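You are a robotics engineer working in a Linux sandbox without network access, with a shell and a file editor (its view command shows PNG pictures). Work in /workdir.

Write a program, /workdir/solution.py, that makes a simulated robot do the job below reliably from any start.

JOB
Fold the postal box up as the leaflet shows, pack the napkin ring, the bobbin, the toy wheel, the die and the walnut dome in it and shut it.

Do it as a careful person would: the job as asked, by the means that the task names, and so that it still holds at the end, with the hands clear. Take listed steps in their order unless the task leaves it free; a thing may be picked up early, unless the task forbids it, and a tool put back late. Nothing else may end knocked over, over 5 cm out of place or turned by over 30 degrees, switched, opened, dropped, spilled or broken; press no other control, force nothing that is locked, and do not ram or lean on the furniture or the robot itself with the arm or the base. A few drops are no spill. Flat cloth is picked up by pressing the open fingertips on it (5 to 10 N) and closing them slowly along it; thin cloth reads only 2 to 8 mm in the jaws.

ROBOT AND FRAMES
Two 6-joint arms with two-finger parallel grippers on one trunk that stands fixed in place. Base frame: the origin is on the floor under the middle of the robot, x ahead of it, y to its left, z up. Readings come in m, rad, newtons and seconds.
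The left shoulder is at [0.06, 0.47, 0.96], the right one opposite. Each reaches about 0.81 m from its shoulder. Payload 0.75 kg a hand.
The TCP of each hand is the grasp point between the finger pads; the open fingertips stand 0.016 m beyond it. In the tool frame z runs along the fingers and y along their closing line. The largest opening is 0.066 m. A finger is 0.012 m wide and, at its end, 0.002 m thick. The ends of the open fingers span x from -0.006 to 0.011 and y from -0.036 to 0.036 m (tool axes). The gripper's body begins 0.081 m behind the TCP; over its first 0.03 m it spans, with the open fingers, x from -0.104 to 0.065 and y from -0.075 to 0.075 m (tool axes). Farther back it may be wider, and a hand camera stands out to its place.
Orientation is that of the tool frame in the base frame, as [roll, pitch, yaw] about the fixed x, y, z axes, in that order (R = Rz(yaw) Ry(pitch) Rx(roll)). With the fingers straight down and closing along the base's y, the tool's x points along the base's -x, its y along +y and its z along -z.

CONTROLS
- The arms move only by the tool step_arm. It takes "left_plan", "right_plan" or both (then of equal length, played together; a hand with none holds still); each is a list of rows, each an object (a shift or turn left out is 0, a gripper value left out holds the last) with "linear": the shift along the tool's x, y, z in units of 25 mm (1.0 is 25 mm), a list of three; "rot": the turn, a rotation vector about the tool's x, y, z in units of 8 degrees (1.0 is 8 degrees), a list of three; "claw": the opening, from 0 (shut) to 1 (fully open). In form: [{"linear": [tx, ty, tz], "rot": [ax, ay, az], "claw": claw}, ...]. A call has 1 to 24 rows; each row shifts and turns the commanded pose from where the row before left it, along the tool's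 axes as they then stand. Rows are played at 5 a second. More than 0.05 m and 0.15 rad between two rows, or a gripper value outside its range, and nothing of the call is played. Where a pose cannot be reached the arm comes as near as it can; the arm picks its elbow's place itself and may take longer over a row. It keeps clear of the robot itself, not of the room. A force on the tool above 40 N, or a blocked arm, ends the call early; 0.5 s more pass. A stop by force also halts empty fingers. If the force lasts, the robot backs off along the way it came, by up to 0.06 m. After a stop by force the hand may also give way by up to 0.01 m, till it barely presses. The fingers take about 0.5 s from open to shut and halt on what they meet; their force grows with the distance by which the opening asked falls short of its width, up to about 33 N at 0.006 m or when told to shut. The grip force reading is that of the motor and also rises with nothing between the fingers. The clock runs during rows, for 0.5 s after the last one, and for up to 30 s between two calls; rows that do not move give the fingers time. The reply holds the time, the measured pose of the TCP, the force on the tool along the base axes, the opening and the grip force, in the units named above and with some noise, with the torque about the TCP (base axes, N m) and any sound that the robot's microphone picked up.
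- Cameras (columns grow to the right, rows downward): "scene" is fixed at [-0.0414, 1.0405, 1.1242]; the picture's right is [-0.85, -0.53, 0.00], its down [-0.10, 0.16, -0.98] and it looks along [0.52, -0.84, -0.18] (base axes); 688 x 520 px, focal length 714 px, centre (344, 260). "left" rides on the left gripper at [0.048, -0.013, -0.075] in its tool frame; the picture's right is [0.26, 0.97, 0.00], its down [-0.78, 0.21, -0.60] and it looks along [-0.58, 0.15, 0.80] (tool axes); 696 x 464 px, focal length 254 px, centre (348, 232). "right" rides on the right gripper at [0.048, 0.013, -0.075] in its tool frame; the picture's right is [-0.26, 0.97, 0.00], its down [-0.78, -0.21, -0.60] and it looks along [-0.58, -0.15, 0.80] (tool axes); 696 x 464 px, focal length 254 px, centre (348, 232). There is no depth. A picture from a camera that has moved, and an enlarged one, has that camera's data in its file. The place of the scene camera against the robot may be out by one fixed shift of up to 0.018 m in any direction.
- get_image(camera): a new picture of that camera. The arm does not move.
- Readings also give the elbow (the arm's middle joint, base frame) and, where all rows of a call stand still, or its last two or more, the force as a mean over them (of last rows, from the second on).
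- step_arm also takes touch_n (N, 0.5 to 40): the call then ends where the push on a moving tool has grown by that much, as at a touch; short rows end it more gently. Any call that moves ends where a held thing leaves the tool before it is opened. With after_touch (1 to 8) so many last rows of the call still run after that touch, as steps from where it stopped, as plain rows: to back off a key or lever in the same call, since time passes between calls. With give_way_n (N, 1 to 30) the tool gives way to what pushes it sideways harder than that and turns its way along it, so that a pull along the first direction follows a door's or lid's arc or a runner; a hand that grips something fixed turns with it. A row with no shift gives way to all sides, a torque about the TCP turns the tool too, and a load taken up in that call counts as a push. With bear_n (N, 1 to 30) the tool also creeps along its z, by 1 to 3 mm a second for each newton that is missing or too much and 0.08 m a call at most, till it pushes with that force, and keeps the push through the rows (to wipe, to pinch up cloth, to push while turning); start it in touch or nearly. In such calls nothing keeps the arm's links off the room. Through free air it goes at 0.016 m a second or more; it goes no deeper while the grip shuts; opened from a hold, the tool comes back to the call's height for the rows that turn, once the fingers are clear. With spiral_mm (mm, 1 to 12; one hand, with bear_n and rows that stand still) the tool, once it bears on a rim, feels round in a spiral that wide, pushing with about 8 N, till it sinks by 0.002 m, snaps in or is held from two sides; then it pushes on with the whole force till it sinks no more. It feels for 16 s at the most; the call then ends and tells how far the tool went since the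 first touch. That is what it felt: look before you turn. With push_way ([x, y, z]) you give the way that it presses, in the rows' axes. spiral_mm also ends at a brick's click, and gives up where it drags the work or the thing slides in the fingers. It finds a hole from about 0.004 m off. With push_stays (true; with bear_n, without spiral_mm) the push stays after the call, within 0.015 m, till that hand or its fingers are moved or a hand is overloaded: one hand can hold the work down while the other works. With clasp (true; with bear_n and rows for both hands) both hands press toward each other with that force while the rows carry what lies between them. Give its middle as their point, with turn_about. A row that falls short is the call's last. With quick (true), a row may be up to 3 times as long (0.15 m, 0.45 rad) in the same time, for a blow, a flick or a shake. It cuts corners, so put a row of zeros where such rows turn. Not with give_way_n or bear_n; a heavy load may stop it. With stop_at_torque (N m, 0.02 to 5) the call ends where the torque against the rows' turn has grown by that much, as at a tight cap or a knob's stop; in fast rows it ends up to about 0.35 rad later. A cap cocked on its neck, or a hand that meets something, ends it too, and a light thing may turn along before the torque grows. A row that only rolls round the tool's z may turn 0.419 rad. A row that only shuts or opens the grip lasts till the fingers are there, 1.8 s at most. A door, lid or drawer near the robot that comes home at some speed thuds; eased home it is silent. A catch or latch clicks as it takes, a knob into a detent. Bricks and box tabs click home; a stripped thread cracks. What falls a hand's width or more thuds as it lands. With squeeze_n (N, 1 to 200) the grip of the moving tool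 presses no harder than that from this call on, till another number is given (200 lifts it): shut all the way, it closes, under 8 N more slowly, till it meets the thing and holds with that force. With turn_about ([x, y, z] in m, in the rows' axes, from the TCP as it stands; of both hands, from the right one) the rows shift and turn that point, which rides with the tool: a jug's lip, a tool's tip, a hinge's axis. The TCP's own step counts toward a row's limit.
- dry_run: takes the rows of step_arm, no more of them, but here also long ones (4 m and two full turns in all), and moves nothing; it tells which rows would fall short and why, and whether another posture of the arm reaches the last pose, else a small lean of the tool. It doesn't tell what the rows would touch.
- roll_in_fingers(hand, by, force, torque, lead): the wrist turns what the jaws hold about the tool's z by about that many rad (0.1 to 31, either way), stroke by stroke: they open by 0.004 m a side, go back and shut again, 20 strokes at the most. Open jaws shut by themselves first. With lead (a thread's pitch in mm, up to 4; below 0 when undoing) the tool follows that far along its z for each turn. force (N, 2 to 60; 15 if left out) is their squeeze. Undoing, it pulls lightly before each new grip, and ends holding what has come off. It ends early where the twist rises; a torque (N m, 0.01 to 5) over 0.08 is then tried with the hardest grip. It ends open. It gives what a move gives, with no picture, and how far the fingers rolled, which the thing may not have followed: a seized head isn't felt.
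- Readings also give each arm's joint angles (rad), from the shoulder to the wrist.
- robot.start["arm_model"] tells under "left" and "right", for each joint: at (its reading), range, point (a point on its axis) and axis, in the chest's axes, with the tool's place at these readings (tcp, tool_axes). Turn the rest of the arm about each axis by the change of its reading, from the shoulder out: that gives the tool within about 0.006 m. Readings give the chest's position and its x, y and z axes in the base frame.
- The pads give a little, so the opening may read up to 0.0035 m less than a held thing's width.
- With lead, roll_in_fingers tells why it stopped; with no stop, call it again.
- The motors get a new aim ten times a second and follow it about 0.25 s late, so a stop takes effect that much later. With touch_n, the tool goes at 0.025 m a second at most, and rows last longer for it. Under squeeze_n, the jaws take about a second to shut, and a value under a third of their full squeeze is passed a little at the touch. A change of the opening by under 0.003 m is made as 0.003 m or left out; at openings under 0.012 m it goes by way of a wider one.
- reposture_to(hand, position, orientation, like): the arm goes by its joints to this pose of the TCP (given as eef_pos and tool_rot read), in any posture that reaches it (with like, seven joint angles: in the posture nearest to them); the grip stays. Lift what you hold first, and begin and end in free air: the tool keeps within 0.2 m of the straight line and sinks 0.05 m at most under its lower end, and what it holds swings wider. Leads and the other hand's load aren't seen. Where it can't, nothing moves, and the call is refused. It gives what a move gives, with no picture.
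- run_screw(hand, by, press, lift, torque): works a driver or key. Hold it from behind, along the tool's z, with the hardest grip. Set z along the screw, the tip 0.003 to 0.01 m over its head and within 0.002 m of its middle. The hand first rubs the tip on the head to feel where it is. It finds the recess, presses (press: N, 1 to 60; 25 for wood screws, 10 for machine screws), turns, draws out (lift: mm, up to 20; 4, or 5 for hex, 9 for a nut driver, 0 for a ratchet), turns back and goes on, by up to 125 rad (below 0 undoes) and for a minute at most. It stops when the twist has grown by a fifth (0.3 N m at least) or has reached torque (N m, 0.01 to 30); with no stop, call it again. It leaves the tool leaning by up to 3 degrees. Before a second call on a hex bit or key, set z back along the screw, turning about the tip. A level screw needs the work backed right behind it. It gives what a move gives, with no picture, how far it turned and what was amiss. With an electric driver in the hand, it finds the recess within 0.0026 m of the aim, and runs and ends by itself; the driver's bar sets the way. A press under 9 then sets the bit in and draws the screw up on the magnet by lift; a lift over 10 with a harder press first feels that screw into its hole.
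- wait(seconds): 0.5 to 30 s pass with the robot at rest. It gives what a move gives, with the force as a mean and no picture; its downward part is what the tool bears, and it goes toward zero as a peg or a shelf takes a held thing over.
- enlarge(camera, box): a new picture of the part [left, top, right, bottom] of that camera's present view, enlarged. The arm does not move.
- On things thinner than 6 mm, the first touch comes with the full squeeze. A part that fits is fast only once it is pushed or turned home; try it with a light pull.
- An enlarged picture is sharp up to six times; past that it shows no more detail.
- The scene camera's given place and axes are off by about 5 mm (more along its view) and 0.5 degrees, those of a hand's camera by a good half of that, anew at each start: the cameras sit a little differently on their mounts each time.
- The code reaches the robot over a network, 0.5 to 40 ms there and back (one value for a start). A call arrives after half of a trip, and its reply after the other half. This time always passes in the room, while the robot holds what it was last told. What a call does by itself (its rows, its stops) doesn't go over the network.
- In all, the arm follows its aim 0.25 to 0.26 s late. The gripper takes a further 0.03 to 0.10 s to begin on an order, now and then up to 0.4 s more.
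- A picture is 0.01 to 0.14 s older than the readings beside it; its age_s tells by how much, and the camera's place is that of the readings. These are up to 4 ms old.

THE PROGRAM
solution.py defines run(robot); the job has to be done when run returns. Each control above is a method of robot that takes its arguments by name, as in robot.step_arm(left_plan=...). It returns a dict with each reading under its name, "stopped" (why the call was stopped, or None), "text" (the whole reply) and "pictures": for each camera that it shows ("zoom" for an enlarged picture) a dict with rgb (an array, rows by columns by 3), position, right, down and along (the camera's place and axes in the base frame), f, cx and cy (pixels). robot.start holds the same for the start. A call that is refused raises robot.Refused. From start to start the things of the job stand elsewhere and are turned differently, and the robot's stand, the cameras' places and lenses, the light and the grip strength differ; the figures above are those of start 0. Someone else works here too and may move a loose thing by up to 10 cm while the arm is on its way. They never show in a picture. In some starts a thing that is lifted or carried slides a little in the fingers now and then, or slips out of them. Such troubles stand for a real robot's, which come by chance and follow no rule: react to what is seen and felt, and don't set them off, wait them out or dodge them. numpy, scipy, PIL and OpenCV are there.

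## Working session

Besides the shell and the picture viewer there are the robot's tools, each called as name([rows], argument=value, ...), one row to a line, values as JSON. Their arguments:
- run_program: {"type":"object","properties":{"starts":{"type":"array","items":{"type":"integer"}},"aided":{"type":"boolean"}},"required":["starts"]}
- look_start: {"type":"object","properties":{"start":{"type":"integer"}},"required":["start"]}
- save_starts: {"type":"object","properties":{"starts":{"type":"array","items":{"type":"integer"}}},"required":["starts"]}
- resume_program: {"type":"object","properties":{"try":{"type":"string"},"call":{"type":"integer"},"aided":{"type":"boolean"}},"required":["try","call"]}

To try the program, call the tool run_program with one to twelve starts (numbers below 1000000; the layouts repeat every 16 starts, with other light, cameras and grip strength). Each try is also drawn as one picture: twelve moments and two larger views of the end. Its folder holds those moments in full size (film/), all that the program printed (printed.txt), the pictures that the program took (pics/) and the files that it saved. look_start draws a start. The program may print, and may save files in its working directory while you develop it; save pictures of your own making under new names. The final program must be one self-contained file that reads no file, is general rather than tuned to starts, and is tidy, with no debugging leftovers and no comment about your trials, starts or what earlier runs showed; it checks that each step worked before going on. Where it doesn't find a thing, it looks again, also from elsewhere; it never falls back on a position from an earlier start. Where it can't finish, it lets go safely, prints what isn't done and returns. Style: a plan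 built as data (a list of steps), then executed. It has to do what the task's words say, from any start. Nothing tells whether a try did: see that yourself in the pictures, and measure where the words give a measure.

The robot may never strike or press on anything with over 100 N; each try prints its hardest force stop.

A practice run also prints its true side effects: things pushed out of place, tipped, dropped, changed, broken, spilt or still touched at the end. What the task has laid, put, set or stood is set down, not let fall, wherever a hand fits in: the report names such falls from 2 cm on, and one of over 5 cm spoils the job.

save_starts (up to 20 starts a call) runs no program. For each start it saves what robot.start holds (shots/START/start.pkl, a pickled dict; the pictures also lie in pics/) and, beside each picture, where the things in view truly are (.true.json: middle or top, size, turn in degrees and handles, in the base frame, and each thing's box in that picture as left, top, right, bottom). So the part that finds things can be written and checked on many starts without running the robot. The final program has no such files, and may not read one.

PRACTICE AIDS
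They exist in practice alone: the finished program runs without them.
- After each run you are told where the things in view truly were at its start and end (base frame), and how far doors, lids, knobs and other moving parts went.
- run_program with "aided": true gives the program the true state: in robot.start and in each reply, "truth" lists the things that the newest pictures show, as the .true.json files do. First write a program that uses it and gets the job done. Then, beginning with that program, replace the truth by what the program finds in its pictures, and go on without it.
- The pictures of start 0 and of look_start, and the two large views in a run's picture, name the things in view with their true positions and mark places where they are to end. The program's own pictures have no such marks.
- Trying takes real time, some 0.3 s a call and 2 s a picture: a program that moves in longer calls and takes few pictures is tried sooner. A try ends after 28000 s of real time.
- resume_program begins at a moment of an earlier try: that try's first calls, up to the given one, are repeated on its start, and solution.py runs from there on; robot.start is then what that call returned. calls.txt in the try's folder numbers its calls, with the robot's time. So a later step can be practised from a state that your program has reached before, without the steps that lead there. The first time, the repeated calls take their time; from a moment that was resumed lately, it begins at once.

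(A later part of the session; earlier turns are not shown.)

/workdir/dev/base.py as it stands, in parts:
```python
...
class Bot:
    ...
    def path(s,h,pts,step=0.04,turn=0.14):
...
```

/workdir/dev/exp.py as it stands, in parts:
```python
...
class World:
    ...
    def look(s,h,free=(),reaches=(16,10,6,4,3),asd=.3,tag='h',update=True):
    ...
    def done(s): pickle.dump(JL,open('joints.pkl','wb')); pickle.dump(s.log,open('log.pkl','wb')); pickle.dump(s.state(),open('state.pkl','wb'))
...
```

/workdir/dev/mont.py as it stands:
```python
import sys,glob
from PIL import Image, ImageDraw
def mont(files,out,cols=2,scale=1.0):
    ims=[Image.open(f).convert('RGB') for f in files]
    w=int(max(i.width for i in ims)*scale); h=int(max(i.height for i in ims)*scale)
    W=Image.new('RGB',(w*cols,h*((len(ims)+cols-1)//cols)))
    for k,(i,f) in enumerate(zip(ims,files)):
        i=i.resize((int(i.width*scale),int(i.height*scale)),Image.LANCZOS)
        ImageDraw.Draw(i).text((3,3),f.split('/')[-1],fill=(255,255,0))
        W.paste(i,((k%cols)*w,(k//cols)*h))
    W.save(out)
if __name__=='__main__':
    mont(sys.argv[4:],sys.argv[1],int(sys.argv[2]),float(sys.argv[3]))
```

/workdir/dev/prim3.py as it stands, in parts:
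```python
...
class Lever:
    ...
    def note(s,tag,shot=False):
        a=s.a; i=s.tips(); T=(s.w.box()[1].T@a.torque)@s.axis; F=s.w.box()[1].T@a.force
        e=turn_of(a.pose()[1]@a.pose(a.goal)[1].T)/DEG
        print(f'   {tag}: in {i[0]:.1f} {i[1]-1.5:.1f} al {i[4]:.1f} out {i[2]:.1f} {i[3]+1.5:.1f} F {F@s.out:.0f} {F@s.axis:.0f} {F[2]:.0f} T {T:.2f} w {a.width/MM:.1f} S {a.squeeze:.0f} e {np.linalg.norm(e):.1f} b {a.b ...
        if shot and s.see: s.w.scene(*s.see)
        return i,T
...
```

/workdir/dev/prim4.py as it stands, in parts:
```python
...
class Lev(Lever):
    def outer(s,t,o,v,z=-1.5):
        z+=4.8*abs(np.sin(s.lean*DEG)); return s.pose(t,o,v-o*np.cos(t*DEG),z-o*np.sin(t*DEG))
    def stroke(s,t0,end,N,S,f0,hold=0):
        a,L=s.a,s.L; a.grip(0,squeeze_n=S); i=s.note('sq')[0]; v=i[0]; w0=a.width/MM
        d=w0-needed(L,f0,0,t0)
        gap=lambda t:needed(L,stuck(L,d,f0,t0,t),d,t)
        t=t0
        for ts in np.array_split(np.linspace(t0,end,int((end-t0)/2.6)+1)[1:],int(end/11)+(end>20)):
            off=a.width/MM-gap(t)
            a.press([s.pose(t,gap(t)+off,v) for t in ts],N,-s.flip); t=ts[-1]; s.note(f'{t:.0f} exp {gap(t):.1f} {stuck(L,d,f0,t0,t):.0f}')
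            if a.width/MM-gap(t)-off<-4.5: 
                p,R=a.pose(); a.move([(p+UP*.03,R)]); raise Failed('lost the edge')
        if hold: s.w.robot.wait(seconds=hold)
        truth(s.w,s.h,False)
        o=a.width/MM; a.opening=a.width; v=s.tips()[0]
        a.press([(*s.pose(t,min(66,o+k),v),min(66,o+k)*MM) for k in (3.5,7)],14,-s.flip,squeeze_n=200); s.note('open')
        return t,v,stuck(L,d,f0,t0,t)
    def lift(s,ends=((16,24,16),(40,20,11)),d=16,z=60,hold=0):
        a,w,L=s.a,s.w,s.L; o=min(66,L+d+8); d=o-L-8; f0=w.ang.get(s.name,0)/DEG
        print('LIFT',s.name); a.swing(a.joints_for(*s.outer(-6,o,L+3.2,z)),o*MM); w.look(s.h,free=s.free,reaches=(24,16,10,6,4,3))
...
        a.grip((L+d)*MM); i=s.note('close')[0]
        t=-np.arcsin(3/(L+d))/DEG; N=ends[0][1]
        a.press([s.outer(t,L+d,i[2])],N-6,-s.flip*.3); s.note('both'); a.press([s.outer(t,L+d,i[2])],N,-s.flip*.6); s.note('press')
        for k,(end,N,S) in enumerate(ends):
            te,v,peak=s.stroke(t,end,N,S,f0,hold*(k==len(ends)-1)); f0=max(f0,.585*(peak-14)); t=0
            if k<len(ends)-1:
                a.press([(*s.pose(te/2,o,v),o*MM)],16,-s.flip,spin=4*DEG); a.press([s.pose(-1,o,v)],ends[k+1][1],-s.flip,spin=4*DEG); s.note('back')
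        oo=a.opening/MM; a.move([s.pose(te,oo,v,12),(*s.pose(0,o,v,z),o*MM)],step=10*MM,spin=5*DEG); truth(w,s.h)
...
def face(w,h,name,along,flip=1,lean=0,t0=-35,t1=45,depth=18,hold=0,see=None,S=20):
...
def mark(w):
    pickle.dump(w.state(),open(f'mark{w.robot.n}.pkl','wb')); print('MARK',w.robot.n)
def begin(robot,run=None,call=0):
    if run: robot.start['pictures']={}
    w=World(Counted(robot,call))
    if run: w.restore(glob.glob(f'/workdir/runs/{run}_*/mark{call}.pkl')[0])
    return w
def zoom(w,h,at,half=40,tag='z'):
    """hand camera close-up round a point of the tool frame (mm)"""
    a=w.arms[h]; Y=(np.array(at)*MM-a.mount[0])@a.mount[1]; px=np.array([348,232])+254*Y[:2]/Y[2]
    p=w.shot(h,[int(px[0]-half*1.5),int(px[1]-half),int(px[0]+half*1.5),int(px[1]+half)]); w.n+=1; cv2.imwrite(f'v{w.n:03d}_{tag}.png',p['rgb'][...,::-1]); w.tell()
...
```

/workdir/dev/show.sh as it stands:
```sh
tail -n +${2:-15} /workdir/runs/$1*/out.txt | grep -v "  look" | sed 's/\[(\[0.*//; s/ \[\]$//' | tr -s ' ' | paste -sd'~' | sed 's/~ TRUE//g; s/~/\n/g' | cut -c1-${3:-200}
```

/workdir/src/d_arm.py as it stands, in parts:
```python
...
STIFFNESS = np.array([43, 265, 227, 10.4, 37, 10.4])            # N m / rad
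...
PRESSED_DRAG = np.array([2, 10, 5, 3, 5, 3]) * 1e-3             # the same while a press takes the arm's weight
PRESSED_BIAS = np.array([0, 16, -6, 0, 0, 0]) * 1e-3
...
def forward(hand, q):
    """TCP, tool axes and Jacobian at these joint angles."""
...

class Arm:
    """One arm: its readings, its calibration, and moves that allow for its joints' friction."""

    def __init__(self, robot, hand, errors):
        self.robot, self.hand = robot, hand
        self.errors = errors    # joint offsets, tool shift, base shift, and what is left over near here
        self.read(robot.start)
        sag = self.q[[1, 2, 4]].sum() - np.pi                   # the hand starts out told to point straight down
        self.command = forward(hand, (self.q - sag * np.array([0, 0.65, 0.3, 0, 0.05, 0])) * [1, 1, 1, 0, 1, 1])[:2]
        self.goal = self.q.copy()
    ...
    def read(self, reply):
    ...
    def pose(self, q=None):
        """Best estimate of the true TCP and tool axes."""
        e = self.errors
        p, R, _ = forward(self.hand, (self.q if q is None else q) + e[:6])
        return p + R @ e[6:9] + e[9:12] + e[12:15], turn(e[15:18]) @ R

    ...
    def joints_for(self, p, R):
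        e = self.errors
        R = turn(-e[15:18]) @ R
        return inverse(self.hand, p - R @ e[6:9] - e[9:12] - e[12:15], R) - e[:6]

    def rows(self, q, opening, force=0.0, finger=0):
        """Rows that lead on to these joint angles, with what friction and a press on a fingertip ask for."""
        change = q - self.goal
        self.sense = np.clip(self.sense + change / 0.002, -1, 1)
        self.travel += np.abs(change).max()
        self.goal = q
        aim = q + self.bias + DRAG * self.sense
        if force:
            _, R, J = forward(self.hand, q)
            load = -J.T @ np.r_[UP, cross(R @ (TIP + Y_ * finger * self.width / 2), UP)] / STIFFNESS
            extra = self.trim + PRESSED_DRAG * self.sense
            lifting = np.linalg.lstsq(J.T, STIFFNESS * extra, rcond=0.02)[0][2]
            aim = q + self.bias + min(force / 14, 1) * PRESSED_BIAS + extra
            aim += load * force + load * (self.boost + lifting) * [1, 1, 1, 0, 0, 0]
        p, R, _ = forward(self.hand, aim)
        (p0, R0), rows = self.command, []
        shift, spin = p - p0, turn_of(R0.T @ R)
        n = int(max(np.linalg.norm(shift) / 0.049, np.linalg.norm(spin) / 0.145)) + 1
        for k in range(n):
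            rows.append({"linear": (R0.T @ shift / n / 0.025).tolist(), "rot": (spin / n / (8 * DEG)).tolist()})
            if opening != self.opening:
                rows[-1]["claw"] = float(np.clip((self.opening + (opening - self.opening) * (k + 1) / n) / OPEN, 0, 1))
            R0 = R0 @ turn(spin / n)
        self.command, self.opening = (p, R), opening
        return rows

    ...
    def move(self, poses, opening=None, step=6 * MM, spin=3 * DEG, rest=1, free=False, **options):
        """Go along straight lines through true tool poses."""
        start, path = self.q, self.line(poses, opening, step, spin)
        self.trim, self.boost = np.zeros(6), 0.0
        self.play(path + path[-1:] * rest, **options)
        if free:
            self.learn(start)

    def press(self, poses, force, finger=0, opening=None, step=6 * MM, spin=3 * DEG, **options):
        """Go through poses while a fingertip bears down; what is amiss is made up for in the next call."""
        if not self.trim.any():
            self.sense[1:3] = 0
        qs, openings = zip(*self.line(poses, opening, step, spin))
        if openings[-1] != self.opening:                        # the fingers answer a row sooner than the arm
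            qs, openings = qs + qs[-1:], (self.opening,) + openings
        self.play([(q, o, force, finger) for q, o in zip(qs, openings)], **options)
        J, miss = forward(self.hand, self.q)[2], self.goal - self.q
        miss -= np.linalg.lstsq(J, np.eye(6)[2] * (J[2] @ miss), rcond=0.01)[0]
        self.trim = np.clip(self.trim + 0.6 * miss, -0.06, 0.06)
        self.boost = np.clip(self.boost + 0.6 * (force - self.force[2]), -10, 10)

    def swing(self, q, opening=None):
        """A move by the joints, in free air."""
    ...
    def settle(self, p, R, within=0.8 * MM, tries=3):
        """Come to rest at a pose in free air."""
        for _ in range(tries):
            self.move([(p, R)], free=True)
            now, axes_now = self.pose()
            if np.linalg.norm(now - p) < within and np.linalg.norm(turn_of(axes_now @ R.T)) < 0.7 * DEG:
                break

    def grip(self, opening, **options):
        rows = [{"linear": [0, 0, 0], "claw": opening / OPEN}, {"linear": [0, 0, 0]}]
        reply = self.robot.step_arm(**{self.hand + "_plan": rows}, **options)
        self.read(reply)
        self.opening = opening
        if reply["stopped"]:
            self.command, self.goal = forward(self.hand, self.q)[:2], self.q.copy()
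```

```bash
cd /workdir; cat > solution.py <<'E'
import sys; sys.path.insert(0,'/workdir/dev')
from prim4 import *
def run(robot):
    w=begin(robot,'026',20); a=w.arms['right']; h='right'
    try:
        s=Lev(w,'right side',0,1,0); o=66; d=15; L=43; N=24; Z=lambda:zoom(w,h,(3,a.width/MM/2,16),22)
        a.swing(a.joints_for(*s.outer(-6,o,L+3.2,60)),o*MM); w.look(s.h,free=s.free,reaches=(24,16,10,6,4,3))
        a.move([s.outer(-6,o,L+3.2,10)],free=True); a.settle(*s.outer(-6,o,L+3.2,8),tries=1); w.look(s.h,free=s.free)
        a.move([s.outer(-6,o,L+3.2)],step=3*MM,rest=0); a.press([s.outer(-6,o,L+3.2)],8,s.flip); s.note('touch'); Z()
        a.grip((L+d)*MM); i=s.note('close')[0]; Z()
        t=-np.arcsin(3/(L+d))/DEG
        a.press([s.outer(t,L+d,i[2])],N-6,-s.flip*.3); s.note('both'); a.press([s.outer(t,L+d,i[2])],N,-s.flip*.6); s.note('press'); Z()
        a.grip(0,squeeze_n=16); v=s.note('sq')[0][0]; Z()
        for t in (-2,-1,1,4):
            a.press([s.pose(t,a.width/MM,v)],N,-1); s.note(t); Z()
    except Failed as e: print('FAILED',e)
    finally: w.done()
E
```

```text
(no output)
```

resume_program(try="026_start14", call=20, aided=true)

```text
start 14: the program ran to its end; ended at 54 s after 24 calls; force stops 0; side effects: post box is still touched; post box right side is still touched; picture: runs/029_start14/film.png
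truly, at the start (base frame, m): postal box middle [0.531, -0.196, 0.741], turned -175.0 degrees; napkin ring middle [0.456, 0.033, 0.754], turned -90.0 degrees; postal box inside top [0.531, -0.197, 0.743], turned -175.0 degrees; bobbin middle [0.549, 0.169, 0.756], turned -86.0 degrees; toy wheel middle [0.604, 0.059, 0.75], turned -82.0 degrees; die middle [0.572, 0.23, 0.755], turned -72.0 degrees; walnut dome middle [0.642, 0.137, 0.754], turned -84.0 degrees; postal box right side middle [0.428, -0.205, 0.741], turned to 0.0 degrees (shut 90.0, open 0.0); postal box right front ear middle [0.418, -0.095, 0.741], turned to -0.0 degrees (shut 90.0, open 0.0); postal box right back ear middle [0.438, -0.312, 0.741], turned to 0.0 degrees (shut 90.0, open 0.0); postal box front wall middle [0.521, -0.088, 0.741], turned to -0.0 degrees (shut 90.0, open 0.0); postal box wall top middle [0.519, -0.063, 0.741], turned to 0.0 degrees (shut 90.0, open 0.0); postal box inner wall middle [0.517, -0.039, 0.741], turned to 0.0 degrees (shut 90.0, open 0.0); postal box back wall middle [0.54, -0.304, 0.741], turned to -0.0 degrees (shut 90.0, open 0.0); brass corner pin middle [0.347, 0.433, 0.788], turned -90.0 degrees; brass corner pin middle [0.299, 0.433, 0.788], turned -90.0 degrees
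truly, at the end (base frame, m): postal box middle [0.535, -0.335, 0.741], turned -172.0 degrees; napkin ring middle [0.456, 0.033, 0.754], turned -90.0 degrees; postal box inside top [0.535, -0.337, 0.743], turned -172.0 degrees; bobbin middle [0.549, 0.169, 0.756], turned -86.0 degrees; toy wheel middle [0.604, 0.059, 0.75], turned -82.0 degrees; die middle [0.572, 0.23, 0.755], turned -72.0 degrees; walnut dome middle [0.642, 0.137, 0.754], turned -84.0 degrees; postal box right side middle [0.433, -0.35, 0.745], turned to 9.1 degrees (shut 90.0, open 0.0); postal box right front ear middle [0.418, -0.241, 0.745], turned to 0.3 degrees (shut 90.0, open 0.0); postal box right back ear middle [0.449, -0.456, 0.745], turned to 0.4 degrees (shut 90.0, open 0.0); postal box front wall middle [0.519, -0.228, 0.742], turned to 0.3 degrees (shut 90.0, open 0.0); postal box back wall middle [0.551, -0.442, 0.741], turned to 0.1 degrees (shut 90.0, open 0.0); postal box wall top middle [0.516, -0.203, 0.742], turned to -0.1 degrees (shut 90.0, open 0.0); postal box inner wall middle [0.512, -0.179, 0.742], turned to -0.0 degrees (shut 90.0, open 0.0); postal box left side middle [0.637, -0.32, 0.742], turned to 0.3 degrees (shut 90.0, open 0.0); postal box right lid wing middle [0.474, -0.56, 0.742], turned to 0.0 degrees (shut 90.0, open 0.0)
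truly, parts that move: postal box right side turns from 90 (shut) to 0 (open) degrees: 0 at the start, 0 to 9.1 on the way, 9.1 at the end; postal box right front ear turns from 90 (shut) to 0 (open) degrees: -0 at the start, -0 to 0.3 on the way, 0.3 at the end; postal box right back ear turns from 90 (shut) to 0 (open) degrees: 0 at the start, 0 to 0.4 on the way, 0.4 at the end; postal box front wall turns from 90 (shut) to 0 (open) degrees: -0 at the start, -0 to 0.3 on the way, 0.3 at the end; postal box wall top turns from 90 (shut) to 0 (open) degrees: 0 at the start, -0.1 to 0 on the way, -0.1 at the end; postal box inner wall turns from 90 (shut) to 0 (open) degrees: 0 at the start, 0 to 0 on the way, -0 at the end; postal box back wall turns from 90 (shut) to 0 (open) degrees: -0 at the start, -0 to 0.1 on the way, 0.1 at the end; postal box left back ear turns from 90 (shut) to 0 (open) degrees: 0.3 at the start, 0.3 to 0.3 on the way, 0.3 at the end
```

```bash
cd /workdir; bash dev/show.sh 029 1 160; python dev/mont.py pics/a.png 4 0.5 runs/029*/v*_z.png
```

```text
 TRUE {}  {} 
 touch: in -19.4 4.1 al 0.9 out 46.2 0.1 F 4 -2 5 T 0.23 w 66.0 S 0 e 0.7 b 2  {} 
 close: in -16.3 3.6 al 1.1 out 41.3 0.3 F 1 -0 2 T 0.13 w 58.0 S 0 e 0.5 b 2  {} 
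 both: in -15.8 -0.3 al 0.2 out 41.6 -0.2 F -0 0 15 T 0.21 w 57.5 S 0 e 0.3 b 4 
 press: in -15.8 -0.4 al 0.1 out 41.6 -0.1 F -2 -0 19 T -0.05 w 57.5 S 0 e 0.4 b 7  {} 
 sq: in -15.0 -0.5 al 0.1 out 41.1 -0.0 F 1 -0 21 T -0.78 w 56.1 S 14 e 0.5 b 7  {} 
 -2: in -13.2 -0.2 al 0.0 out 41.3 1.3 F -2 0 20 T -0.76 w 54.5 S 15 e 0.5 b 9  {'right side': 2} 
 -1: in -13.1 -0.2 al -0.0 out 41.4 1.9 F 0 -0 22 T -0.89 w 54.5 S 15 e 0.3 b 10  {'right side': 2} 
 1: in -13.1 -0.3 al 0.1 out 41.2 3.8 F 4 -0 24 T -0.87 w 54.3 S 15 e 0.3 b 10  {'right side': 5} 
 4: in -13.2 -0.5 al 0.0 out 40.8 6.4 F 9 -1 27 T -0.88 w 54.1 S 14 e 0.4 b 8  {'right side': 9} 
```

View /workdir/pics/a.png

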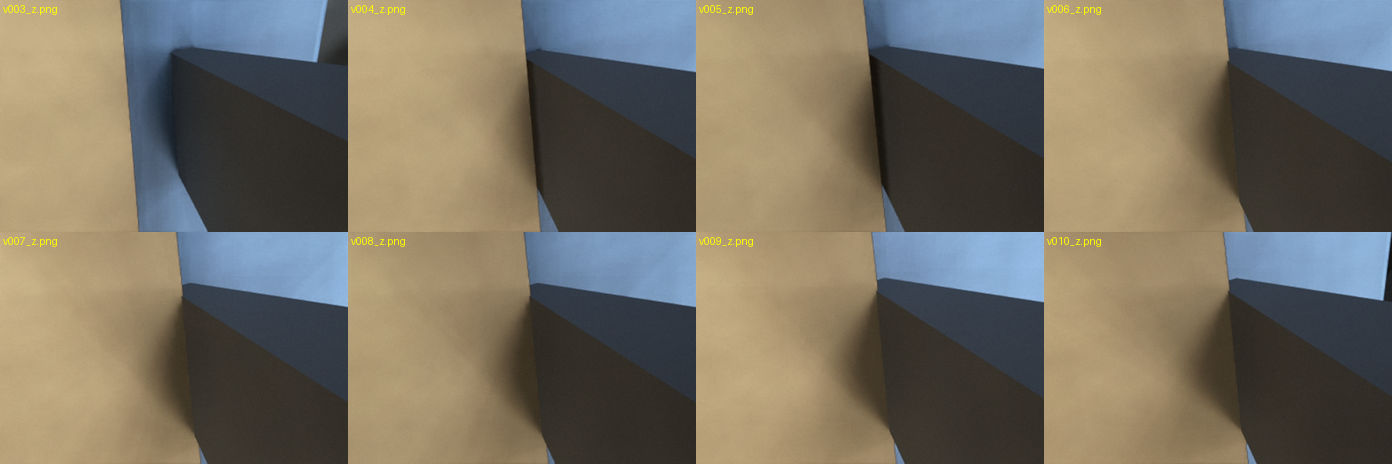

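```bash
cd /workdir; python - <<'E'
s=open('dev/prim4.py').read()
s=s.replace("for ts in np.array_split(np.linspace(t0,end,int((end-t0)/2.6)+1)[1:],int(end/11)+(end>20)):","for ts in [[t0+.8,t0+1.6,t0+1.6]]*int(f0<3)+np.array_split(np.linspace(t0+1.6,end,int((end-t0)/2.6)+1)[1:],int(end/11)+1):")
s=s.replace("(16,24,16)","(16,22,11)")
open('dev/prim4.py','w').write(s)
E
cat > solution.py <<'E'
import sys; sys.path.insert(0,'/workdir/dev')
from prim4 import *
def run(robot):
    w=begin(robot,'026',20); a=w.arms['right']; h='right'
    try:
        Lev(w,'right side',0,1,0).lift(hold=0); mark(w)
        face(w,h,'right side',0,1,15,hold=30); mark(w)
        Lev(w,'left side',-10,-1,10).lift(((16,22,11),(40,20,11),(40,20,11))); mark(w)
    except Failed as e: print('FAILED',e)
    finally: w.done()
E
```

```text
(no output)
```

resume_program(try="026_start14", call=20, aided=true)

```text
start 14: the program ran to its end; ended at 54 s after 15 calls; force stops 0; side effects: none; picture: runs/030_start14/film.png
truly, at the start (base frame, m): postal box middle [0.531, -0.196, 0.741], turned -175.0 degrees; napkin ring middle [0.456, 0.033, 0.754], turned -90.0 degrees; postal box inside top [0.531, -0.197, 0.743], turned -175.0 degrees; bobbin middle [0.549, 0.169, 0.756], turned -86.0 degrees; toy wheel middle [0.604, 0.059, 0.75], turned -82.0 degrees; die middle [0.572, 0.23, 0.755], turned -72.0 degrees; walnut dome middle [0.642, 0.137, 0.754], turned -84.0 degrees; postal box right side middle [0.428, -0.205, 0.741], turned to 0.0 degrees (shut 90.0, open 0.0); postal box right front ear middle [0.418, -0.095, 0.741], turned to -0.0 degrees (shut 90.0, open 0.0); postal box right back ear middle [0.438, -0.312, 0.741], turned to 0.0 degrees (shut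 90.0, open 0.0); postal box front wall middle [0.521, -0.088, 0.741], turned to -0.0 degrees (shut 90.0, open 0.0); postal box wall top middle [0.519, -0.063, 0.741], turned to 0.0 degrees (shut 90.0, open 0.0); postal box inner wall middle [0.517, -0.039, 0.741], turned to 0.0 degrees (shut 90.0, open 0.0); postal box back wall middle [0.54, -0.304, 0.741], turned to -0.0 degrees (shut 90.0, open 0.0); brass corner pin middle [0.347, 0.433, 0.788], turned -90.0 degrees; brass corner pin middle [0.299, 0.433, 0.788], turned -90.0 degrees
truly, at the end (base frame, m): postal box middle [0.528, -0.336, 0.741], turned -171.0 degrees; napkin ring middle [0.456, 0.033, 0.754], turned -90.0 degrees; postal box inside top [0.528, -0.338, 0.743], turned -171.0 degrees; bobbin middle [0.549, 0.169, 0.756], turned -86.0 degrees; toy wheel middle [0.604, 0.059, 0.75], turned -82.0 degrees; die middle [0.572, 0.23, 0.755], turned -72.0 degrees; walnut dome middle [0.642, 0.137, 0.754], turned -84.0 degrees; postal box right side middle [0.426, -0.352, 0.742], turned to 0.2 degrees (shut 90.0, open 0.0); postal box right front ear middle [0.409, -0.243, 0.742], turned to 0.3 degrees (shut 90.0, open 0.0); postal box right back ear middle [0.443, -0.458, 0.742], turned to 0.4 degrees (shut 90.0, open 0.0); postal box front wall middle [0.511, -0.229, 0.742], turned to 0.2 degrees (shut 90.0, open 0.0); postal box back wall middle [0.544, -0.443, 0.742], turned to 0.0 degrees (shut 90.0, open 0.0); postal box wall top middle [0.508, -0.205, 0.742], turned to -0.1 degrees (shut 90.0, open 0.0); postal box inner wall middle [0.504, -0.18, 0.742], turned to -0.0 degrees (shut 90.0, open 0.0); postal box left side middle [0.63, -0.321, 0.742], turned to 0.3 degrees (shut 90.0, open 0.0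); postal box left front ear middle [0.613, -0.211, 0.742], turned to 0.3 degrees (shut 90.0, open 0.0)
truly, parts that move: postal box right side turns from 90 (shut) to 0 (open) degrees: 0 at the start, 0 to 2.1 on the way, 0.2 at the end; postal box right front ear turns from 90 (shut) to 0 (open) degrees: -0 at the start, -0 to 0.3 on the way, 0.3 at the end; postal box right back ear turns from 90 (shut) to 0 (open) degrees: 0 at the start, 0 to 0.4 on the way, 0.4 at the end; postal box front wall turns from 90 (shut) to 0 (open) degrees: -0 at the start, -0 to 0.3 on the way, 0.2 at the end; postal box wall top turns from 90 (shut) to 0 (open) degrees: 0 at the start, -0.1 to 0 on the way, -0.1 at the end; postal box inner wall turns from 90 (shut) to 0 (open) degrees: 0 at the start, 0 to 0 on the way, -0 at the end; postal box back wall turns from 90 (shut) to 0 (open) degrees: -0 at the start, -0 to 0.1 on the way, 0 at the end; postal box left back ear turns from 90 (shut) to 0 (open) degrees: 0.3 at the start, 0.3 to 0.3 on the way, 0.3 at the end
```

```bash
cd /workdir; bash dev/show.sh 030 1 160
```

```text
LIFT right side {}  {} 
 touch: in -18.6 4.3 al 0.2 out 47.0 0.4 F 5 -1 4 T 0.07 w 66.0 S 0 e 0.2 b 3 
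 close: in -14.8 3.6 al 0.1 out 42.9 0.7 F 4 -1 2 T -0.07 w 58.0 S 0 e 0.1 b 3 
 both: in -14.4 0.0 al 0.1 out 43.1 0.1 F 1 -0 15 T 0.14 w 57.5 S 0 e 0.2 b 3 
 press: in -14.4 -0.1 al -0.0 out 43.2 0.2 F 3 -1 17 T -0.64 w 57.7 S 0 e 0.5 b 6 
 sq: in -14.2 -0.2 al -0.1 out 42.7 0.3 F 2 -0 20 T -0.74 w 57.0 S 9 e 0.5 b 6 
 -1 exp 57.3 2: in -14.1 -0.1 al -0.1 out 42.9 1.7 F -1 0 18 T -0.78 w 57.0 S 9 e 0.2 b 9 
 9 exp 56.8 16: in -12.9 -0.1 al -0.0 out 35.4 9.8 F -3 1 18 T -0.54 w 48.8 S 2 e 0.5 b 10 
FAILED lost the edge
```

```bash
cd /workdir; cat > dev/jl2.py <<'E'
import sys; sys.path.insert(0,'/workdir/dev')
from exp import *
for run in sys.argv[1:]:
    JL=pickle.load(open(glob.glob(f'/workdir/runs/{run}_*/joints.pkl')[0],'rb')); print(run)
    for j in JL[-9:]:
        p,R,J=forward(j['h'],j['q']); d=j['cmd']-j['q']; tau=STIFFNESS*d
        print('tilt %5.1f'%(np.arccos(-R[2,2])/DEG),'cmd-q',(d*1e3).round(0),'goal-q',((j['goal']-j['q'])*1e3).round(0),'dq',((j['q']-j['q0'])*1e3).round(0),'F',j['F'].round(0),'T',j['T'].round(1),'read tau',(-J.T@np.r_[j['F'],j['T']]).round(1)[[1,2,4]],'K d',tau.round(1)[[1,2,4]])
E
python dev/jl2.py 026 029 030 | tr -s ' '
```

```text
026
tilt 0.2 cmd-q [ 3. 6. -4. -12. -14. 15.] goal-q [ 0. 1. -0. -1. -11. -1.] dq [ -1. 22. -4. -0. -14. 6.] F [-4. -1. 2.] T [-0. 0.1 -0. ] read tau [-0.1 -1.6 -1. ] K d [ 1.5 -0.8 -0.5]
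tilt 0.1 cmd-q [ 5. 33. 2. -4. 8. 12.] goal-q [ 2. 1. -1. -5. -7. -3.] dq [-2. -0. 1. 4. -4. 2.] F [-1. -2. 16.] T [-0.1 -0.6 0.1] read tau [6.7 3.2 0.4] K d [8.8 0.4 0.3]
tilt 0.1 cmd-q [ 5. 43. 7. -1. 7. 7.] goal-q [ 1. 1. -1. -2. -7. -6.] dq [ 1. 0. -0. -3. 1. 3.] F [-0. -0. 19.] T [ 0. -0.6 -0. ] read tau [8. 4.1 0.5] K d [11.3 1.6 0.3]
tilt 2.1 cmd-q [ -2. 46. -10. -3. 2. -8.] goal-q [ -2. 1. -6. 4. 10. -12.] dq [ -1. 15. -36. 4. 60. -4.] F [-10. -3. 25.] T [-0. -0.7 -0.2] read tau [ 8.5 0.8 -1.7] K d [12.2 -2.3 0.1]
tilt 5.3 cmd-q [ -3. 44. -11. -4. -5. -14.] goal-q [ -2. -1. -1. 3. 5. -11.] dq [ -5. 24. -55. 11. 86. -13.] F [-13. -4. 24.] T [-0.1 -0.7 -0.2] read tau [ 7.3 -0.7 -2.5] K d [11.6 -2.4 -0.2]
tilt 8.0 cmd-q [ 0. 45. -11. -10. -5. -5.] goal-q [ 2. -1. -1. -2. 11. 5.] dq [ -8. 25. -53. 14. 74. -25.] F [-14. -2. 24.] T [ 0. -0.8 -0.1] read tau [ 7.8 -0.5 -2.7] K d [11.8 -2.5 -0.2]
tilt 10.1 cmd-q [-1. 34. 4. -4. 3. -0.] goal-q [ -0. -12. 15. 8. 20. 8.] dq [ -2. 38. -70. -2. 70. -11.] F [ 2. 0. 15.] T [-0. -0.2 -0. ] read tau [6.6 3.6 0. ] K d [9. 0.9 0.1]
tilt 14.2 cmd-q [-1. 47. 6. -5. -5. 4.] goal-q [ 0. -10. 2. 5. 12. 7.] dq [ -8. 61. -102. 8. 111. -8.] F [-1. -0. 22.] T [-0.1 -0. 0.1] read tau [ 8.8 3.3 -1.3] K d [12.4 1.4 -0.2]
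tilt 18.4 cmd-q [ 0. -0. 0. 0. 0. 0.] goal-q [0. 0. 0. 0. 0. 0.] dq [ -3. 58. -102. 5. 117. 0.] F [ 2. 0. 10.] T [-0. 0.1 -0. ] read tau [ 4.4 2.5 -0.2] K d [-0. 0. 0.]
029
tilt 4.1 cmd-q [ 4. 4. 4. -16. -11. 12.] goal-q [-0. -4. -0. -2. -4. -1.] dq [ 1. 7. 1. -12. -6. 13.] F [0. 0. 1.] T [-0. 0.1 -0. ] read tau [ 0.5 0.4 -0. ] K d [ 1.1 0.9 -0.4]
tilt 4.5 cmd-q [ 1. 6. 2. -5. -12. -1.] goal-q [ -3. 1. -0. 10. -3. -13.] dq [ 4. 21. -0. -13. -27. 14.] F [-2. -0. 2.] T [-0.1 0.1 -0. ] read tau [ 0.3 -0.5 -0.5] K d [ 1.5 0.4 -0.5]
tilt 4.6 cmd-q [ 2. 5. -1. -9. -13. 16.] goal-q [-3. 0. -1. 6. 1. 3.] dq [ -0. 0. 0. 4. -3. -17.] F [-3. -2. 5.] T [-0.1 0.2 0. ] read tau [ 0.9 -1. -1. ] K d [ 1.3 -0.3 -0.5]
tilt 1.4 cmd-q [ 0. 32. -3. -6. 8. 11.] goal-q [ 1. -0. -1. -7. 0. 3.] dq [ -9. 28. -51. 29. 80. -22.] F [ 0. 0. 15.] T [-0.1 0.2 0.1] read tau [ 5.8 2.8 -0.1] K d [ 8.4 -0.7 0.3]
tilt 1.3 cmd-q [ 1. 44. 5. -7. 12. 14.] goal-q [ 2. -1. 0. -8. -2. 4.] dq [-0. 1. -2. 1. 3. -1.] F [ 2. -0. 19.] T [-0.2 -0.1 0.1] read tau [7.9 4.4 0.4] K d [11.6 1.2 0.5]
tilt 0.1 cmd-q [ 1. 49. 12. -5. 8. 10.] goal-q [ 0. -1. 3. -3. -9. -3.] dq [ 0. 4. -13. -0. 28. 3.] F [ 2. 0. 20.] T [ 0.1 -0.8 0. ] read tau [9.2 5.4 1.1] K d [12.9 2.7 0.3]
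tilt 0.5 cmd-q [ 0. 56. 5. -6. 13. 6.] goal-q [-1. 3. -7. -2. 4. -5.] dq [-1. 3. -9. 3. 16. -3.] F [-0. -0. 22.] T [-0. -0.9 -0.1] read tau [9.4 4.9 0.8] K d [14.9 1.2 0.5]
tilt 2.7 cmd-q [-1. 56. 4. -6. 5. 2.] goal-q [-1. 1. -4. 1. -1. -6.] dq [ -2. 16. -36. 6. 59. -9.] F [-4. -1. 24.] T [ 0. -0.9 -0. ] read tau [ 9.6 3.6 -0.3] K d [15. 0.9 0.2]
tilt 5.6 cmd-q [-4. 56. 0. -3. -1. -9.] goal-q [ -4. 0. -4. 7. 1. -13.] dq [ -2. 24. -51. 5. 79. -5.] F [-8. -2. 27.] T [-0. -0.9 -0.1] read tau [ 9.9 2.2 -1.4] K d [14.7 0. -0. ]
030
tilt 4.4 cmd-q [ 3. 9. 3. -7. -4. 10.] goal-q [-2. 1. -3. 2. -0. -4.] dq [ 4. 126. 22. -13. -138. 23.] F [1. 1. 2.] T [-0. 0.2 -0. ] read tau [0.8 0.6 0.1] K d [ 2.3 0.6 -0.1]
tilt 4.0 cmd-q [ 2. 5. 1. -6. -8. 8.] goal-q [-1. -3. -2. 1. -4. -3.] dq [-1. 9. -1. 1. -2. -1.] F [-0. 0. 2.] T [-0. 0.1 -0. ] read tau [ 0.5 0.1 -0.1] K d [ 1.4 0.2 -0.3]
tilt 4.5 cmd-q [ 2. 10. -2. -12. -6. 10.] goal-q [-0. 4. -3. -5. -0. 1.] dq [ 0. 19. 1. 4. -29. -2.] F [-1. 0. 2.] T [-0.1 0.1 -0. ] read tau [ 0.4 -0.2 -0.3] K d [ 2.6 -0.5 -0.2]
tilt 4.5 cmd-q [ 3. 8. -6. -12. -8. 11.] goal-q [ 0. 3. -4. -5. 1. 2.] dq [-1. 1. 0. 0. -2. -1.] F [-5. -2. 4.] T [-0. 0.1 -0.1] read tau [ 0.3 -1.6 -1. ] K d [ 2.2 -1.4 -0.3]
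tilt 1.4 cmd-q [-2. 31. -8. 2. 10. 1.] goal-q [-0. 0. -0. -0. -1. -3.] dq [ -4. 26. -46. 16. 72. -16.] F [-1. -0. 15.] T [-0.1 0.1 0.1] read tau [ 5.4 2.1 -0.3] K d [ 8.3 -1.8 0.4]
tilt 1.2 cmd-q [ 2. 41. 1. -5. 13. 12.] goal-q [ 3. -1. 2. -11. -5. 9.] dq [ -4. 1. -2. 11. 4. -12.] F [-3. -2. 17.] T [ 0. -0.6 0.1] read tau [6.8 2.6 0.1] K d [10.9 0.1 0.5]
tilt 0.2 cmd-q [ 1. 47. 4. 0. 16. 5.] goal-q [ 0. -0. 1. -1. -2. -3.] dq [ -1. 7. -19. 4. 33. -4.] F [ 1. 0. 18.] T [ 0. -0.8 0.1] read tau [8.1 4.6 0.9] K d [12.4 1. 0.6]
tilt 9.6 cmd-q [-0. 48. 9. -3. 3. -1.] goal-q [-1. -4. 4. 4. 8. -6.] dq [ -13. 80. -173. 28. 256. -33.] F [ 3. 1. 18.] T [ 0.1 -0.5 -0. ] read tau [8.5 5.1 0.5] K d [12.7 2.1 0.1]
tilt 9.4 cmd-q [ 1. -34. -8. -3. 3. 4.] goal-q [ 1. 0. 4. 4. -1. -5.] dq [ -1. -67. -8. -5. 72. 7.] F [-1. 0. -2.] T [ 0. -0.1 -0. ] read tau [-0.8 -0.5 0.1] K d [-8.9 -1.9 0.1]
```

```bash
cd /workdir; python - <<'E'
s=open('src/d_arm.py').read()
old=s[s.index("            extra = self.trim + PRESSED_DRAG * self.sense\n"):s.index("        p, R, _ = forward(self.hand, aim)")]
new='''            aim = q + self.bias + min(force / 14, 1) * PRESSED_BIAS + PRESSED_DRAG * self.sense + self.trim
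            aim += load * force + load * (self.boost - pressing(J, self.trim)) * [1, 1, 1, 0, 0, 0]
'''
s=s.replace(old,new)
s=s.replace('''class Arm:
''','''def pressing(J, lag):
    """The downward force that a lag of the three big joints stands for."""
    return -np.linalg.solve(J[:3, :3].T, (STIFFNESS * lag)[:3])[2]


class Arm:
''')
s=s.replace("self.boost + 0.6 * (force - self.force[2]), -10, 10)","self.boost + 0.6 * (force + pressing(J, PRESSED_DRAG * self.sense) - self.force[2]), -14, 14)")
open('src/d_arm.py','w').write(s)
E
sed -i 's/(16,22,11)/(16,19,8)/; s/(40,20,11)/(40,19,10)/g' solution.py dev/prim4.py
```

```text
(no output)
```

resume_program(try="026_start14", call=20, aided=true)

```text
start 14: the program ran to its end; ended at 54 s after 15 calls; force stops 0; side effects: none; picture: runs/031_start14/film.png
truly, at the start (base frame, m): postal box middle [0.531, -0.196, 0.741], turned -175.0 degrees; napkin ring middle [0.456, 0.033, 0.754], turned -90.0 degrees; postal box inside top [0.531, -0.197, 0.743], turned -175.0 degrees; bobbin middle [0.549, 0.169, 0.756], turned -86.0 degrees; toy wheel middle [0.604, 0.059, 0.75], turned -82.0 degrees; die middle [0.572, 0.23, 0.755], turned -72.0 degrees; walnut dome middle [0.642, 0.137, 0.754], turned -84.0 degrees; postal box right side middle [0.428, -0.205, 0.741], turned to 0.0 degrees (shut 90.0, open 0.0); postal box right front ear middle [0.418, -0.095, 0.741], turned to -0.0 degrees (shut 90.0, open 0.0); postal box right back ear middle [0.438, -0.312, 0.741], turned to 0.0 degrees (shut 90.0, open 0.0); postal box front wall middle [0.521, -0.088, 0.741], turned to -0.0 degrees (shut 90.0, open 0.0); postal box wall top middle [0.519, -0.063, 0.741], turned to 0.0 degrees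 (shut 90.0, open 0.0); postal box inner wall middle [0.517, -0.039, 0.741], turned to 0.0 degrees (shut 90.0, open 0.0); postal box back wall middle [0.54, -0.304, 0.741], turned to -0.0 degrees (shut 90.0, open 0.0); brass corner pin middle [0.347, 0.433, 0.788], turned -90.0 degrees; brass corner pin middle [0.299, 0.433, 0.788], turned -90.0 degrees
truly, at the end (base frame, m): postal box middle [0.524, -0.337, 0.741], turned -171.0 degrees; napkin ring middle [0.456, 0.033, 0.754], turned -90.0 degrees; postal box inside top [0.524, -0.339, 0.743], turned -171.0 degrees; bobbin middle [0.549, 0.169, 0.756], turned -86.0 degrees; toy wheel middle [0.604, 0.059, 0.75], turned -82.0 degrees; die middle [0.572, 0.23, 0.755], turned -72.0 degrees; walnut dome middle [0.642, 0.137, 0.754], turned -84.0 degrees; postal box right side middle [0.422, -0.353, 0.742], turned to 1.4 degrees (shut 90.0, open 0.0); postal box right front ear middle [0.405, -0.244, 0.742], turned to 0.3 degrees (shut 90.0, open 0.0); postal box right back ear middle [0.439, -0.459, 0.742], turned to 0.5 degrees (shut 90.0, open 0.0); postal box front wall middle [0.507, -0.23, 0.742], turned to 0.2 degrees (shut 90.0, open 0.0); postal box back wall middle [0.541, -0.444, 0.742], turned to 0.0 degrees (shut 90.0, open 0.0); postal box wall top middle [0.504, -0.205, 0.742], turned to -0.1 degrees (shut 90.0, open 0.0); postal box inner wall middle [0.5, -0.181, 0.742], turned to -0.0 degrees (shut 90.0, open 0.0); postal box left side middle [0.626, -0.321, 0.742], turned to 0.3 degrees (shut 90.0, open 0.0); postal box left front ear middle [0.609, -0.212, 0.742], turned to 0.3 degrees (shut 90.0, open 0.0)
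truly, parts that move: postal box right side turns from 90 (shut) to 0 (open) degrees: 0 at the start, 0 to 1.7 on the way, 1.4 at the end; postal box right front ear turns from 90 (shut) to 0 (open) degrees: -0 at the start, -0 to 0.3 on the way, 0.3 at the end; postal box right back ear turns from 90 (shut) to 0 (open) degrees: 0 at the start, 0 to 0.5 on the way, 0.5 at the end; postal box front wall turns from 90 (shut) to 0 (open) degrees: -0 at the start, -0 to 0.3 on the way, 0.2 at the end; postal box wall top turns from 90 (shut) to 0 (open) degrees: 0 at the start, -0.1 to 0 on the way, -0.1 at the end; postal box inner wall turns from 90 (shut) to 0 (open) degrees: 0 at the start, 0 to 0 on the way, -0 at the end; postal box back wall turns from 90 (shut) to 0 (open) degrees: -0 at the start, -0 to 0.1 on the way, 0 at the end; postal box left back ear turns from 90 (shut) to 0 (open) degrees: 0.3 at the start, 0.3 to 0.3 on the way, 0.3 at the end
```

```bash
cd /workdir; bash dev/show.sh 031 1 160
```

```text
LIFT right side {}  {} 
 touch: in -17.8 4.0 al 0.0 out 47.9 0.3 F 5 -1 9 T 0.49 w 66.0 S 0 e 0.2 b -0 
 close: in -14.2 3.2 al 0.0 out 43.9 0.3 F 6 -1 6 T 0.10 w 58.4 S 1 e 0.2 b -0 
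 both: in -14.0 -0.0 al -0.2 out 43.6 0.2 F 3 -1 14 T 0.14 w 57.7 S 0 e 0.2 b 5 
 press: in -14.1 -0.0 al -0.3 out 43.5 0.2 F -3 -1 23 T 0.10 w 57.7 S 0 e 0.2 b 9 
 sq: in -13.5 -0.3 al -0.4 out 43.0 0.2 F 2 -1 23 T -0.92 w 56.6 S 5 e 0.5 b 9 
 -1 exp 56.9 2: in -13.4 -0.3 al -0.5 out 43.2 1.2 F -2 0 23 T -0.95 w 56.6 S 5 e 0.3 b 13 
 9 exp 56.4 16: in -9.7 -0.1 al -0.5 out 31.8 8.8 F -6 0 21 T -0.50 w 41.9 S 2 e 0.6 b 14 
FAILED lost the edge
```

```bash
cd /workdir; python - <<'E'
s=open('dev/prim4.py').read()
s=s.replace("for ts in [[t0+.8,t0+1.6,t0+1.6]]*int(f0<3)+np.array_split(np.linspace(t0+1.6,end,int((end-t0)/2.6)+1)[1:],int(end/11)+1):",
"way=[t0]\n        while way[-1]<end: way.append(way[-1]+min(.3+.25*(way[-1]-t0),.8 if f0<3 else 1.4))\n        for ts in np.array_split(way[1:],4):")
s=s.replace("(16,19,8)","(16,19,11)")
open('dev/prim4.py','w').write(s)
E
sed -i 's/(16,19,8)/(16,19,11)/' solution.py
```

```text
(no output)
```

resume_program(try="026_start14", call=20, aided=true)

```text
start 14: the program ran to its end; ended at 57 s after 16 calls; force stops 0; side effects: none; picture: runs/032_start14/film.png
truly, at the start (base frame, m): postal box middle [0.531, -0.196, 0.741], turned -175.0 degrees; napkin ring middle [0.456, 0.033, 0.754], turned -90.0 degrees; postal box inside top [0.531, -0.197, 0.743], turned -175.0 degrees; bobbin middle [0.549, 0.169, 0.756], turned -86.0 degrees; toy wheel middle [0.604, 0.059, 0.75], turned -82.0 degrees; die middle [0.572, 0.23, 0.755], turned -72.0 degrees; walnut dome middle [0.642, 0.137, 0.754], turned -84.0 degrees; postal box right side middle [0.428, -0.205, 0.741], turned to 0.0 degrees (shut 90.0, open 0.0); postal box right front ear middle [0.418, -0.095, 0.741], turned to -0.0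 degrees (shut 90.0, open 0.0); postal box right back ear middle [0.438, -0.312, 0.741], turned to 0.0 degrees (shut 90.0, open 0.0); postal box front wall middle [0.521, -0.088, 0.741], turned to -0.0 degrees (shut 90.0, open 0.0); postal box wall top middle [0.519, -0.063, 0.741], turned to 0.0 degrees (shut 90.0, open 0.0); postal box inner wall middle [0.517, -0.039, 0.741], turned to 0.0 degrees (shut 90.0, open 0.0); postal box back wall middle [0.54, -0.304, 0.741], turned to -0.0 degrees (shut 90.0, open 0.0); brass corner pin middle [0.347, 0.433, 0.788], turned -90.0 degrees; brass corner pin middle [0.299, 0.433, 0.788], turned -90.0 degrees
truly, at the end (base frame, m): postal box middle [0.524, -0.337, 0.741], turned -171.0 degrees; napkin ring middle [0.456, 0.033, 0.754], turned -90.0 degrees; postal box inside top [0.524, -0.338, 0.743], turned -171.0 degrees; bobbin middle [0.549, 0.169, 0.756], turned -86.0 degrees; toy wheel middle [0.604, 0.059, 0.75], turned -82.0 degrees; die middle [0.572, 0.23, 0.755], turned -72.0 degrees; walnut dome middle [0.642, 0.137, 0.754], turned -84.0 degrees; postal box right side middle [0.422, -0.353, 0.742], turned to 0.2 degrees (shut 90.0, open 0.0); postal box right back ear middle [0.439, -0.459, 0.742], turned to 0.4 degrees (shut 90.0, open 0.0); postal box right front ear middle [0.405, -0.244, 0.742], turned to 0.3 degrees (shut 90.0, open 0.0); postal box front wall middle [0.507, -0.23, 0.742], turned to 0.2 degrees (shut 90.0, open 0.0); postal box back wall middle [0.54, -0.444, 0.742], turned to 0.0 degrees (shut 90.0, open 0.0); postal box wall top middle [0.503, -0.205, 0.742], turned to -0.1 degrees (shut 90.0, open 0.0); postal box inner wall middle [0.5, -0.181, 0.742], turned to -0.0 degrees (shut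 90.0, open 0.0); postal box left side middle [0.626, -0.321, 0.742], turned to 0.4 degrees (shut 90.0, open 0.0); postal box left back ear middle [0.642, -0.427, 0.742], turned to 0.3 degrees (shut 90.0, open 0.0)
truly, parts that move: postal box right side turns from 90 (shut) to 0 (open) degrees: 0 at the start, 0 to 11.1 on the way, 0.2 at the end; postal box right front ear turns from 90 (shut) to 0 (open) degrees: -0 at the start, -0 to 0.3 on the way, 0.3 at the end; postal box right back ear turns from 90 (shut) to 0 (open) degrees: 0 at the start, 0 to 0.4 on the way, 0.4 at the end; postal box front wall turns from 90 (shut) to 0 (open) degrees: -0 at the start, -0 to 0.3 on the way, 0.2 at the end; postal box wall top turns from 90 (shut) to 0 (open) degrees: 0 at the start, -0.1 to 0 on the way, -0.1 at the end; postal box inner wall turns from 90 (shut) to 0 (open) degrees: 0 at the start, 0 to 0 on the way, -0 at the end; postal box back wall turns from 90 (shut) to 0 (open) degrees: -0 at the start, -0 to 0.1 on the way, 0 at the end; postal box left back ear turns from 90 (shut) to 0 (open) degrees: 0.3 at the start, 0.3 to 0.3 on the way, 0.3 at the end
```

```bash
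cd /workdir; bash dev/show.sh 032 1 160
```

```text
LIFT right side {}  {} 
 touch: in -17.7 3.8 al 0.1 out 48.0 0.2 F 5 -1 9 T 0.48 w 66.0 S 0 e 0.3 b -0 
 close: in -14.2 3.1 al 0.0 out 43.9 0.3 F 7 -1 6 T 0.06 w 58.4 S 1 e 0.3 b -0 
 both: in -14.1 -0.2 al 0.0 out 43.6 0.1 F 7 -1 15 T -0.49 w 57.7 S 0 e 0.4 b 5 
 press: in -14.0 -0.2 al -0.1 out 43.6 0.1 F -1 1 26 T -0.33 w 57.7 S 0 e 0.4 b 7 
 sq: in -13.4 -0.2 al -0.2 out 42.9 0.1 F -2 -0 29 T 0.16 w 56.4 S 9 e 0.2 b 7 
 1 exp 56.6 6: in -13.1 -0.1 al -0.3 out 43.0 3.5 F 1 -1 24 T -0.99 w 56.1 S 9 e 0.5 b 10 
 7 exp 56.3 13: in -13.1 -0.3 al -0.4 out 42.4 9.0 F 3 -0 25 T -0.95 w 55.9 S 9 e 0.3 b 13 
 11 exp 55.9 19: in -7.8 -0.1 al -0.5 out 27.3 9.6 F -3 0 21 T -0.58 w 35.7 S 2 e 0.7 b 14 
FAILED lost the edge
```

```bash
cd /workdir; sed -i 's/(16,19,11)/(16,23,16)/; s/(40,19,10)/(40,20,12)/g' solution.py dev/prim4.py
```

```text
(no output)
```

resume_program(try="026_start14", call=20, aided=true)

```text
start 14: the program ran to its end; ended at 58 s after 16 calls; force stops 0; side effects: none; picture: runs/033_start14/film.png
truly, at the start (base frame, m): postal box middle [0.531, -0.196, 0.741], turned -175.0 degrees; napkin ring middle [0.456, 0.033, 0.754], turned -90.0 degrees; postal box inside top [0.531, -0.197, 0.743], turned -175.0 degrees; bobbin middle [0.549, 0.169, 0.756], turned -86.0 degrees; toy wheel middle [0.604, 0.059, 0.75], turned -82.0 degrees; die middle [0.572, 0.23, 0.755], turned -72.0 degrees; walnut dome middle [0.642, 0.137, 0.754], turned -84.0 degrees; postal box right side middle [0.428, -0.205, 0.741], turned to 0.0 degrees (shut 90.0, open 0.0); postal box right front ear middle [0.418, -0.095, 0.741], turned to -0.0 degrees (shut 90.0, open 0.0); postal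 box right back ear middle [0.438, -0.312, 0.741], turned to 0.0 degrees (shut 90.0, open 0.0); postal box front wall middle [0.521, -0.088, 0.741], turned to -0.0 degrees (shut 90.0, open 0.0); postal box wall top middle [0.519, -0.063, 0.741], turned to 0.0 degrees (shut 90.0, open 0.0); postal box inner wall middle [0.517, -0.039, 0.741], turned to 0.0 degrees (shut 90.0, open 0.0); postal box back wall middle [0.54, -0.304, 0.741], turned to -0.0 degrees (shut 90.0, open 0.0); brass corner pin middle [0.347, 0.433, 0.788], turned -90.0 degrees; brass corner pin middle [0.299, 0.433, 0.788], turned -90.0 degrees
truly, at the end (base frame, m): postal box middle [0.521, -0.337, 0.741], turned -171.0 degrees; napkin ring middle [0.456, 0.033, 0.754], turned -90.0 degrees; postal box inside top [0.522, -0.339, 0.743], turned -171.0 degrees; bobbin middle [0.549, 0.169, 0.756], turned -86.0 degrees; toy wheel middle [0.604, 0.059, 0.75], turned -82.0 degrees; die middle [0.572, 0.23, 0.755], turned -72.0 degrees; walnut dome middle [0.642, 0.137, 0.754], turned -84.0 degrees; postal box right side middle [0.419, -0.353, 0.742], turned to 0.3 degrees (shut 90.0, open 0.0); postal box right front ear middle [0.402, -0.244, 0.742], turned to 0.3 degrees (shut 90.0, open 0.0); postal box right back ear middle [0.436, -0.46, 0.742], turned to 0.4 degrees (shut 90.0, open 0.0); postal box front wall middle [0.504, -0.23, 0.742], turned to 0.2 degrees (shut 90.0, open 0.0); postal box back wall middle [0.538, -0.444, 0.742], turned to 0.0 degrees (shut 90.0, open 0.0); postal box wall top middle [0.501, -0.206, 0.742], turned to -0.1 degrees (shut 90.0, open 0.0); postal box inner wall middle [0.497, -0.182, 0.742], turned to -0.0 degrees (shut 90.0, open 0.0); postal box left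 side middle [0.623, -0.321, 0.742], turned to 0.3 degrees (shut 90.0, open 0.0); postal box left front ear middle [0.606, -0.212, 0.742], turned to 0.3 degrees (shut 90.0, open 0.0)
truly, parts that move: postal box right side turns from 90 (shut) to 0 (open) degrees: 0 at the start, 0 to 12.1 on the way, 0.3 at the end; postal box right front ear turns from 90 (shut) to 0 (open) degrees: -0 at the start, -0 to 0.3 on the way, 0.3 at the end; postal box right back ear turns from 90 (shut) to 0 (open) degrees: 0 at the start, 0 to 0.4 on the way, 0.4 at the end; postal box front wall turns from 90 (shut) to 0 (open) degrees: -0 at the start, -0 to 0.3 on the way, 0.2 at the end; postal box wall top turns from 90 (shut) to 0 (open) degrees: 0 at the start, -0.1 to 0 on the way, -0.1 at the end; postal box inner wall turns from 90 (shut) to 0 (open) degrees: 0 at the start, 0 to 0 on the way, -0 at the end; postal box back wall turns from 90 (shut) to 0 (open) degrees: -0 at the start, -0 to 0.2 on the way, 0 at the end; postal box left back ear turns from 90 (shut) to 0 (open) degrees: 0.3 at the start, 0.3 to 0.3 on the way, 0.3 at the end
```

```bash
cd /workdir; bash dev/show.sh 033 1 160
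```

```text
LIFT right side {}  {} 
 touch: in -18.3 4.2 al -0.2 out 47.4 0.4 F 6 -2 4 T 0.05 w 66.0 S 1 e 0.3 b 2 
 close: in -15.5 3.4 al 0.8 out 42.4 0.1 F 4 -0 3 T 0.04 w 58.2 S 0 e 0.2 b 2 
 both: in -15.0 -0.2 al 0.8 out 42.6 0.2 F 6 -2 19 T -0.66 w 57.7 S 0 e 0.5 b 7 
 press: in -15.2 -0.2 al 0.6 out 43.0 0.2 F 1 -0 26 T -0.85 w 58.2 S 0 e 0.5 b 12 
 sq: in -14.7 -0.3 al 0.5 out 42.2 0.1 F 0 0 31 T -1.01 w 57.0 S 15 e 0.4 b 12 
 1 exp 57.2 6: in -14.3 0.0 al 0.4 out 42.5 3.7 F -2 1 27 T -1.09 w 56.8 S 15 e 0.5 b 14 
 7 exp 56.9 13: in -14.6 -0.5 al 0.5 out 41.5 8.8 F 5 -1 30 T -1.15 w 56.4 S 16 e 0.3 b 14 
 11 exp 56.5 20: in -8.2 0.0 al 0.2 out 25.0 9.2 F -2 1 23 T -0.62 w 33.8 S 2 e 0.9 b 14 
FAILED lost the edge
```

```bash
cd /workdir; sed -i 's/for ts in np.array_split(way\[1:\],4):/for ts in np.split(np.array(way[1:]),[5,20] if f0<3 else [5,14,22]):/' dev/prim4.py
```

```text
(no output)
```

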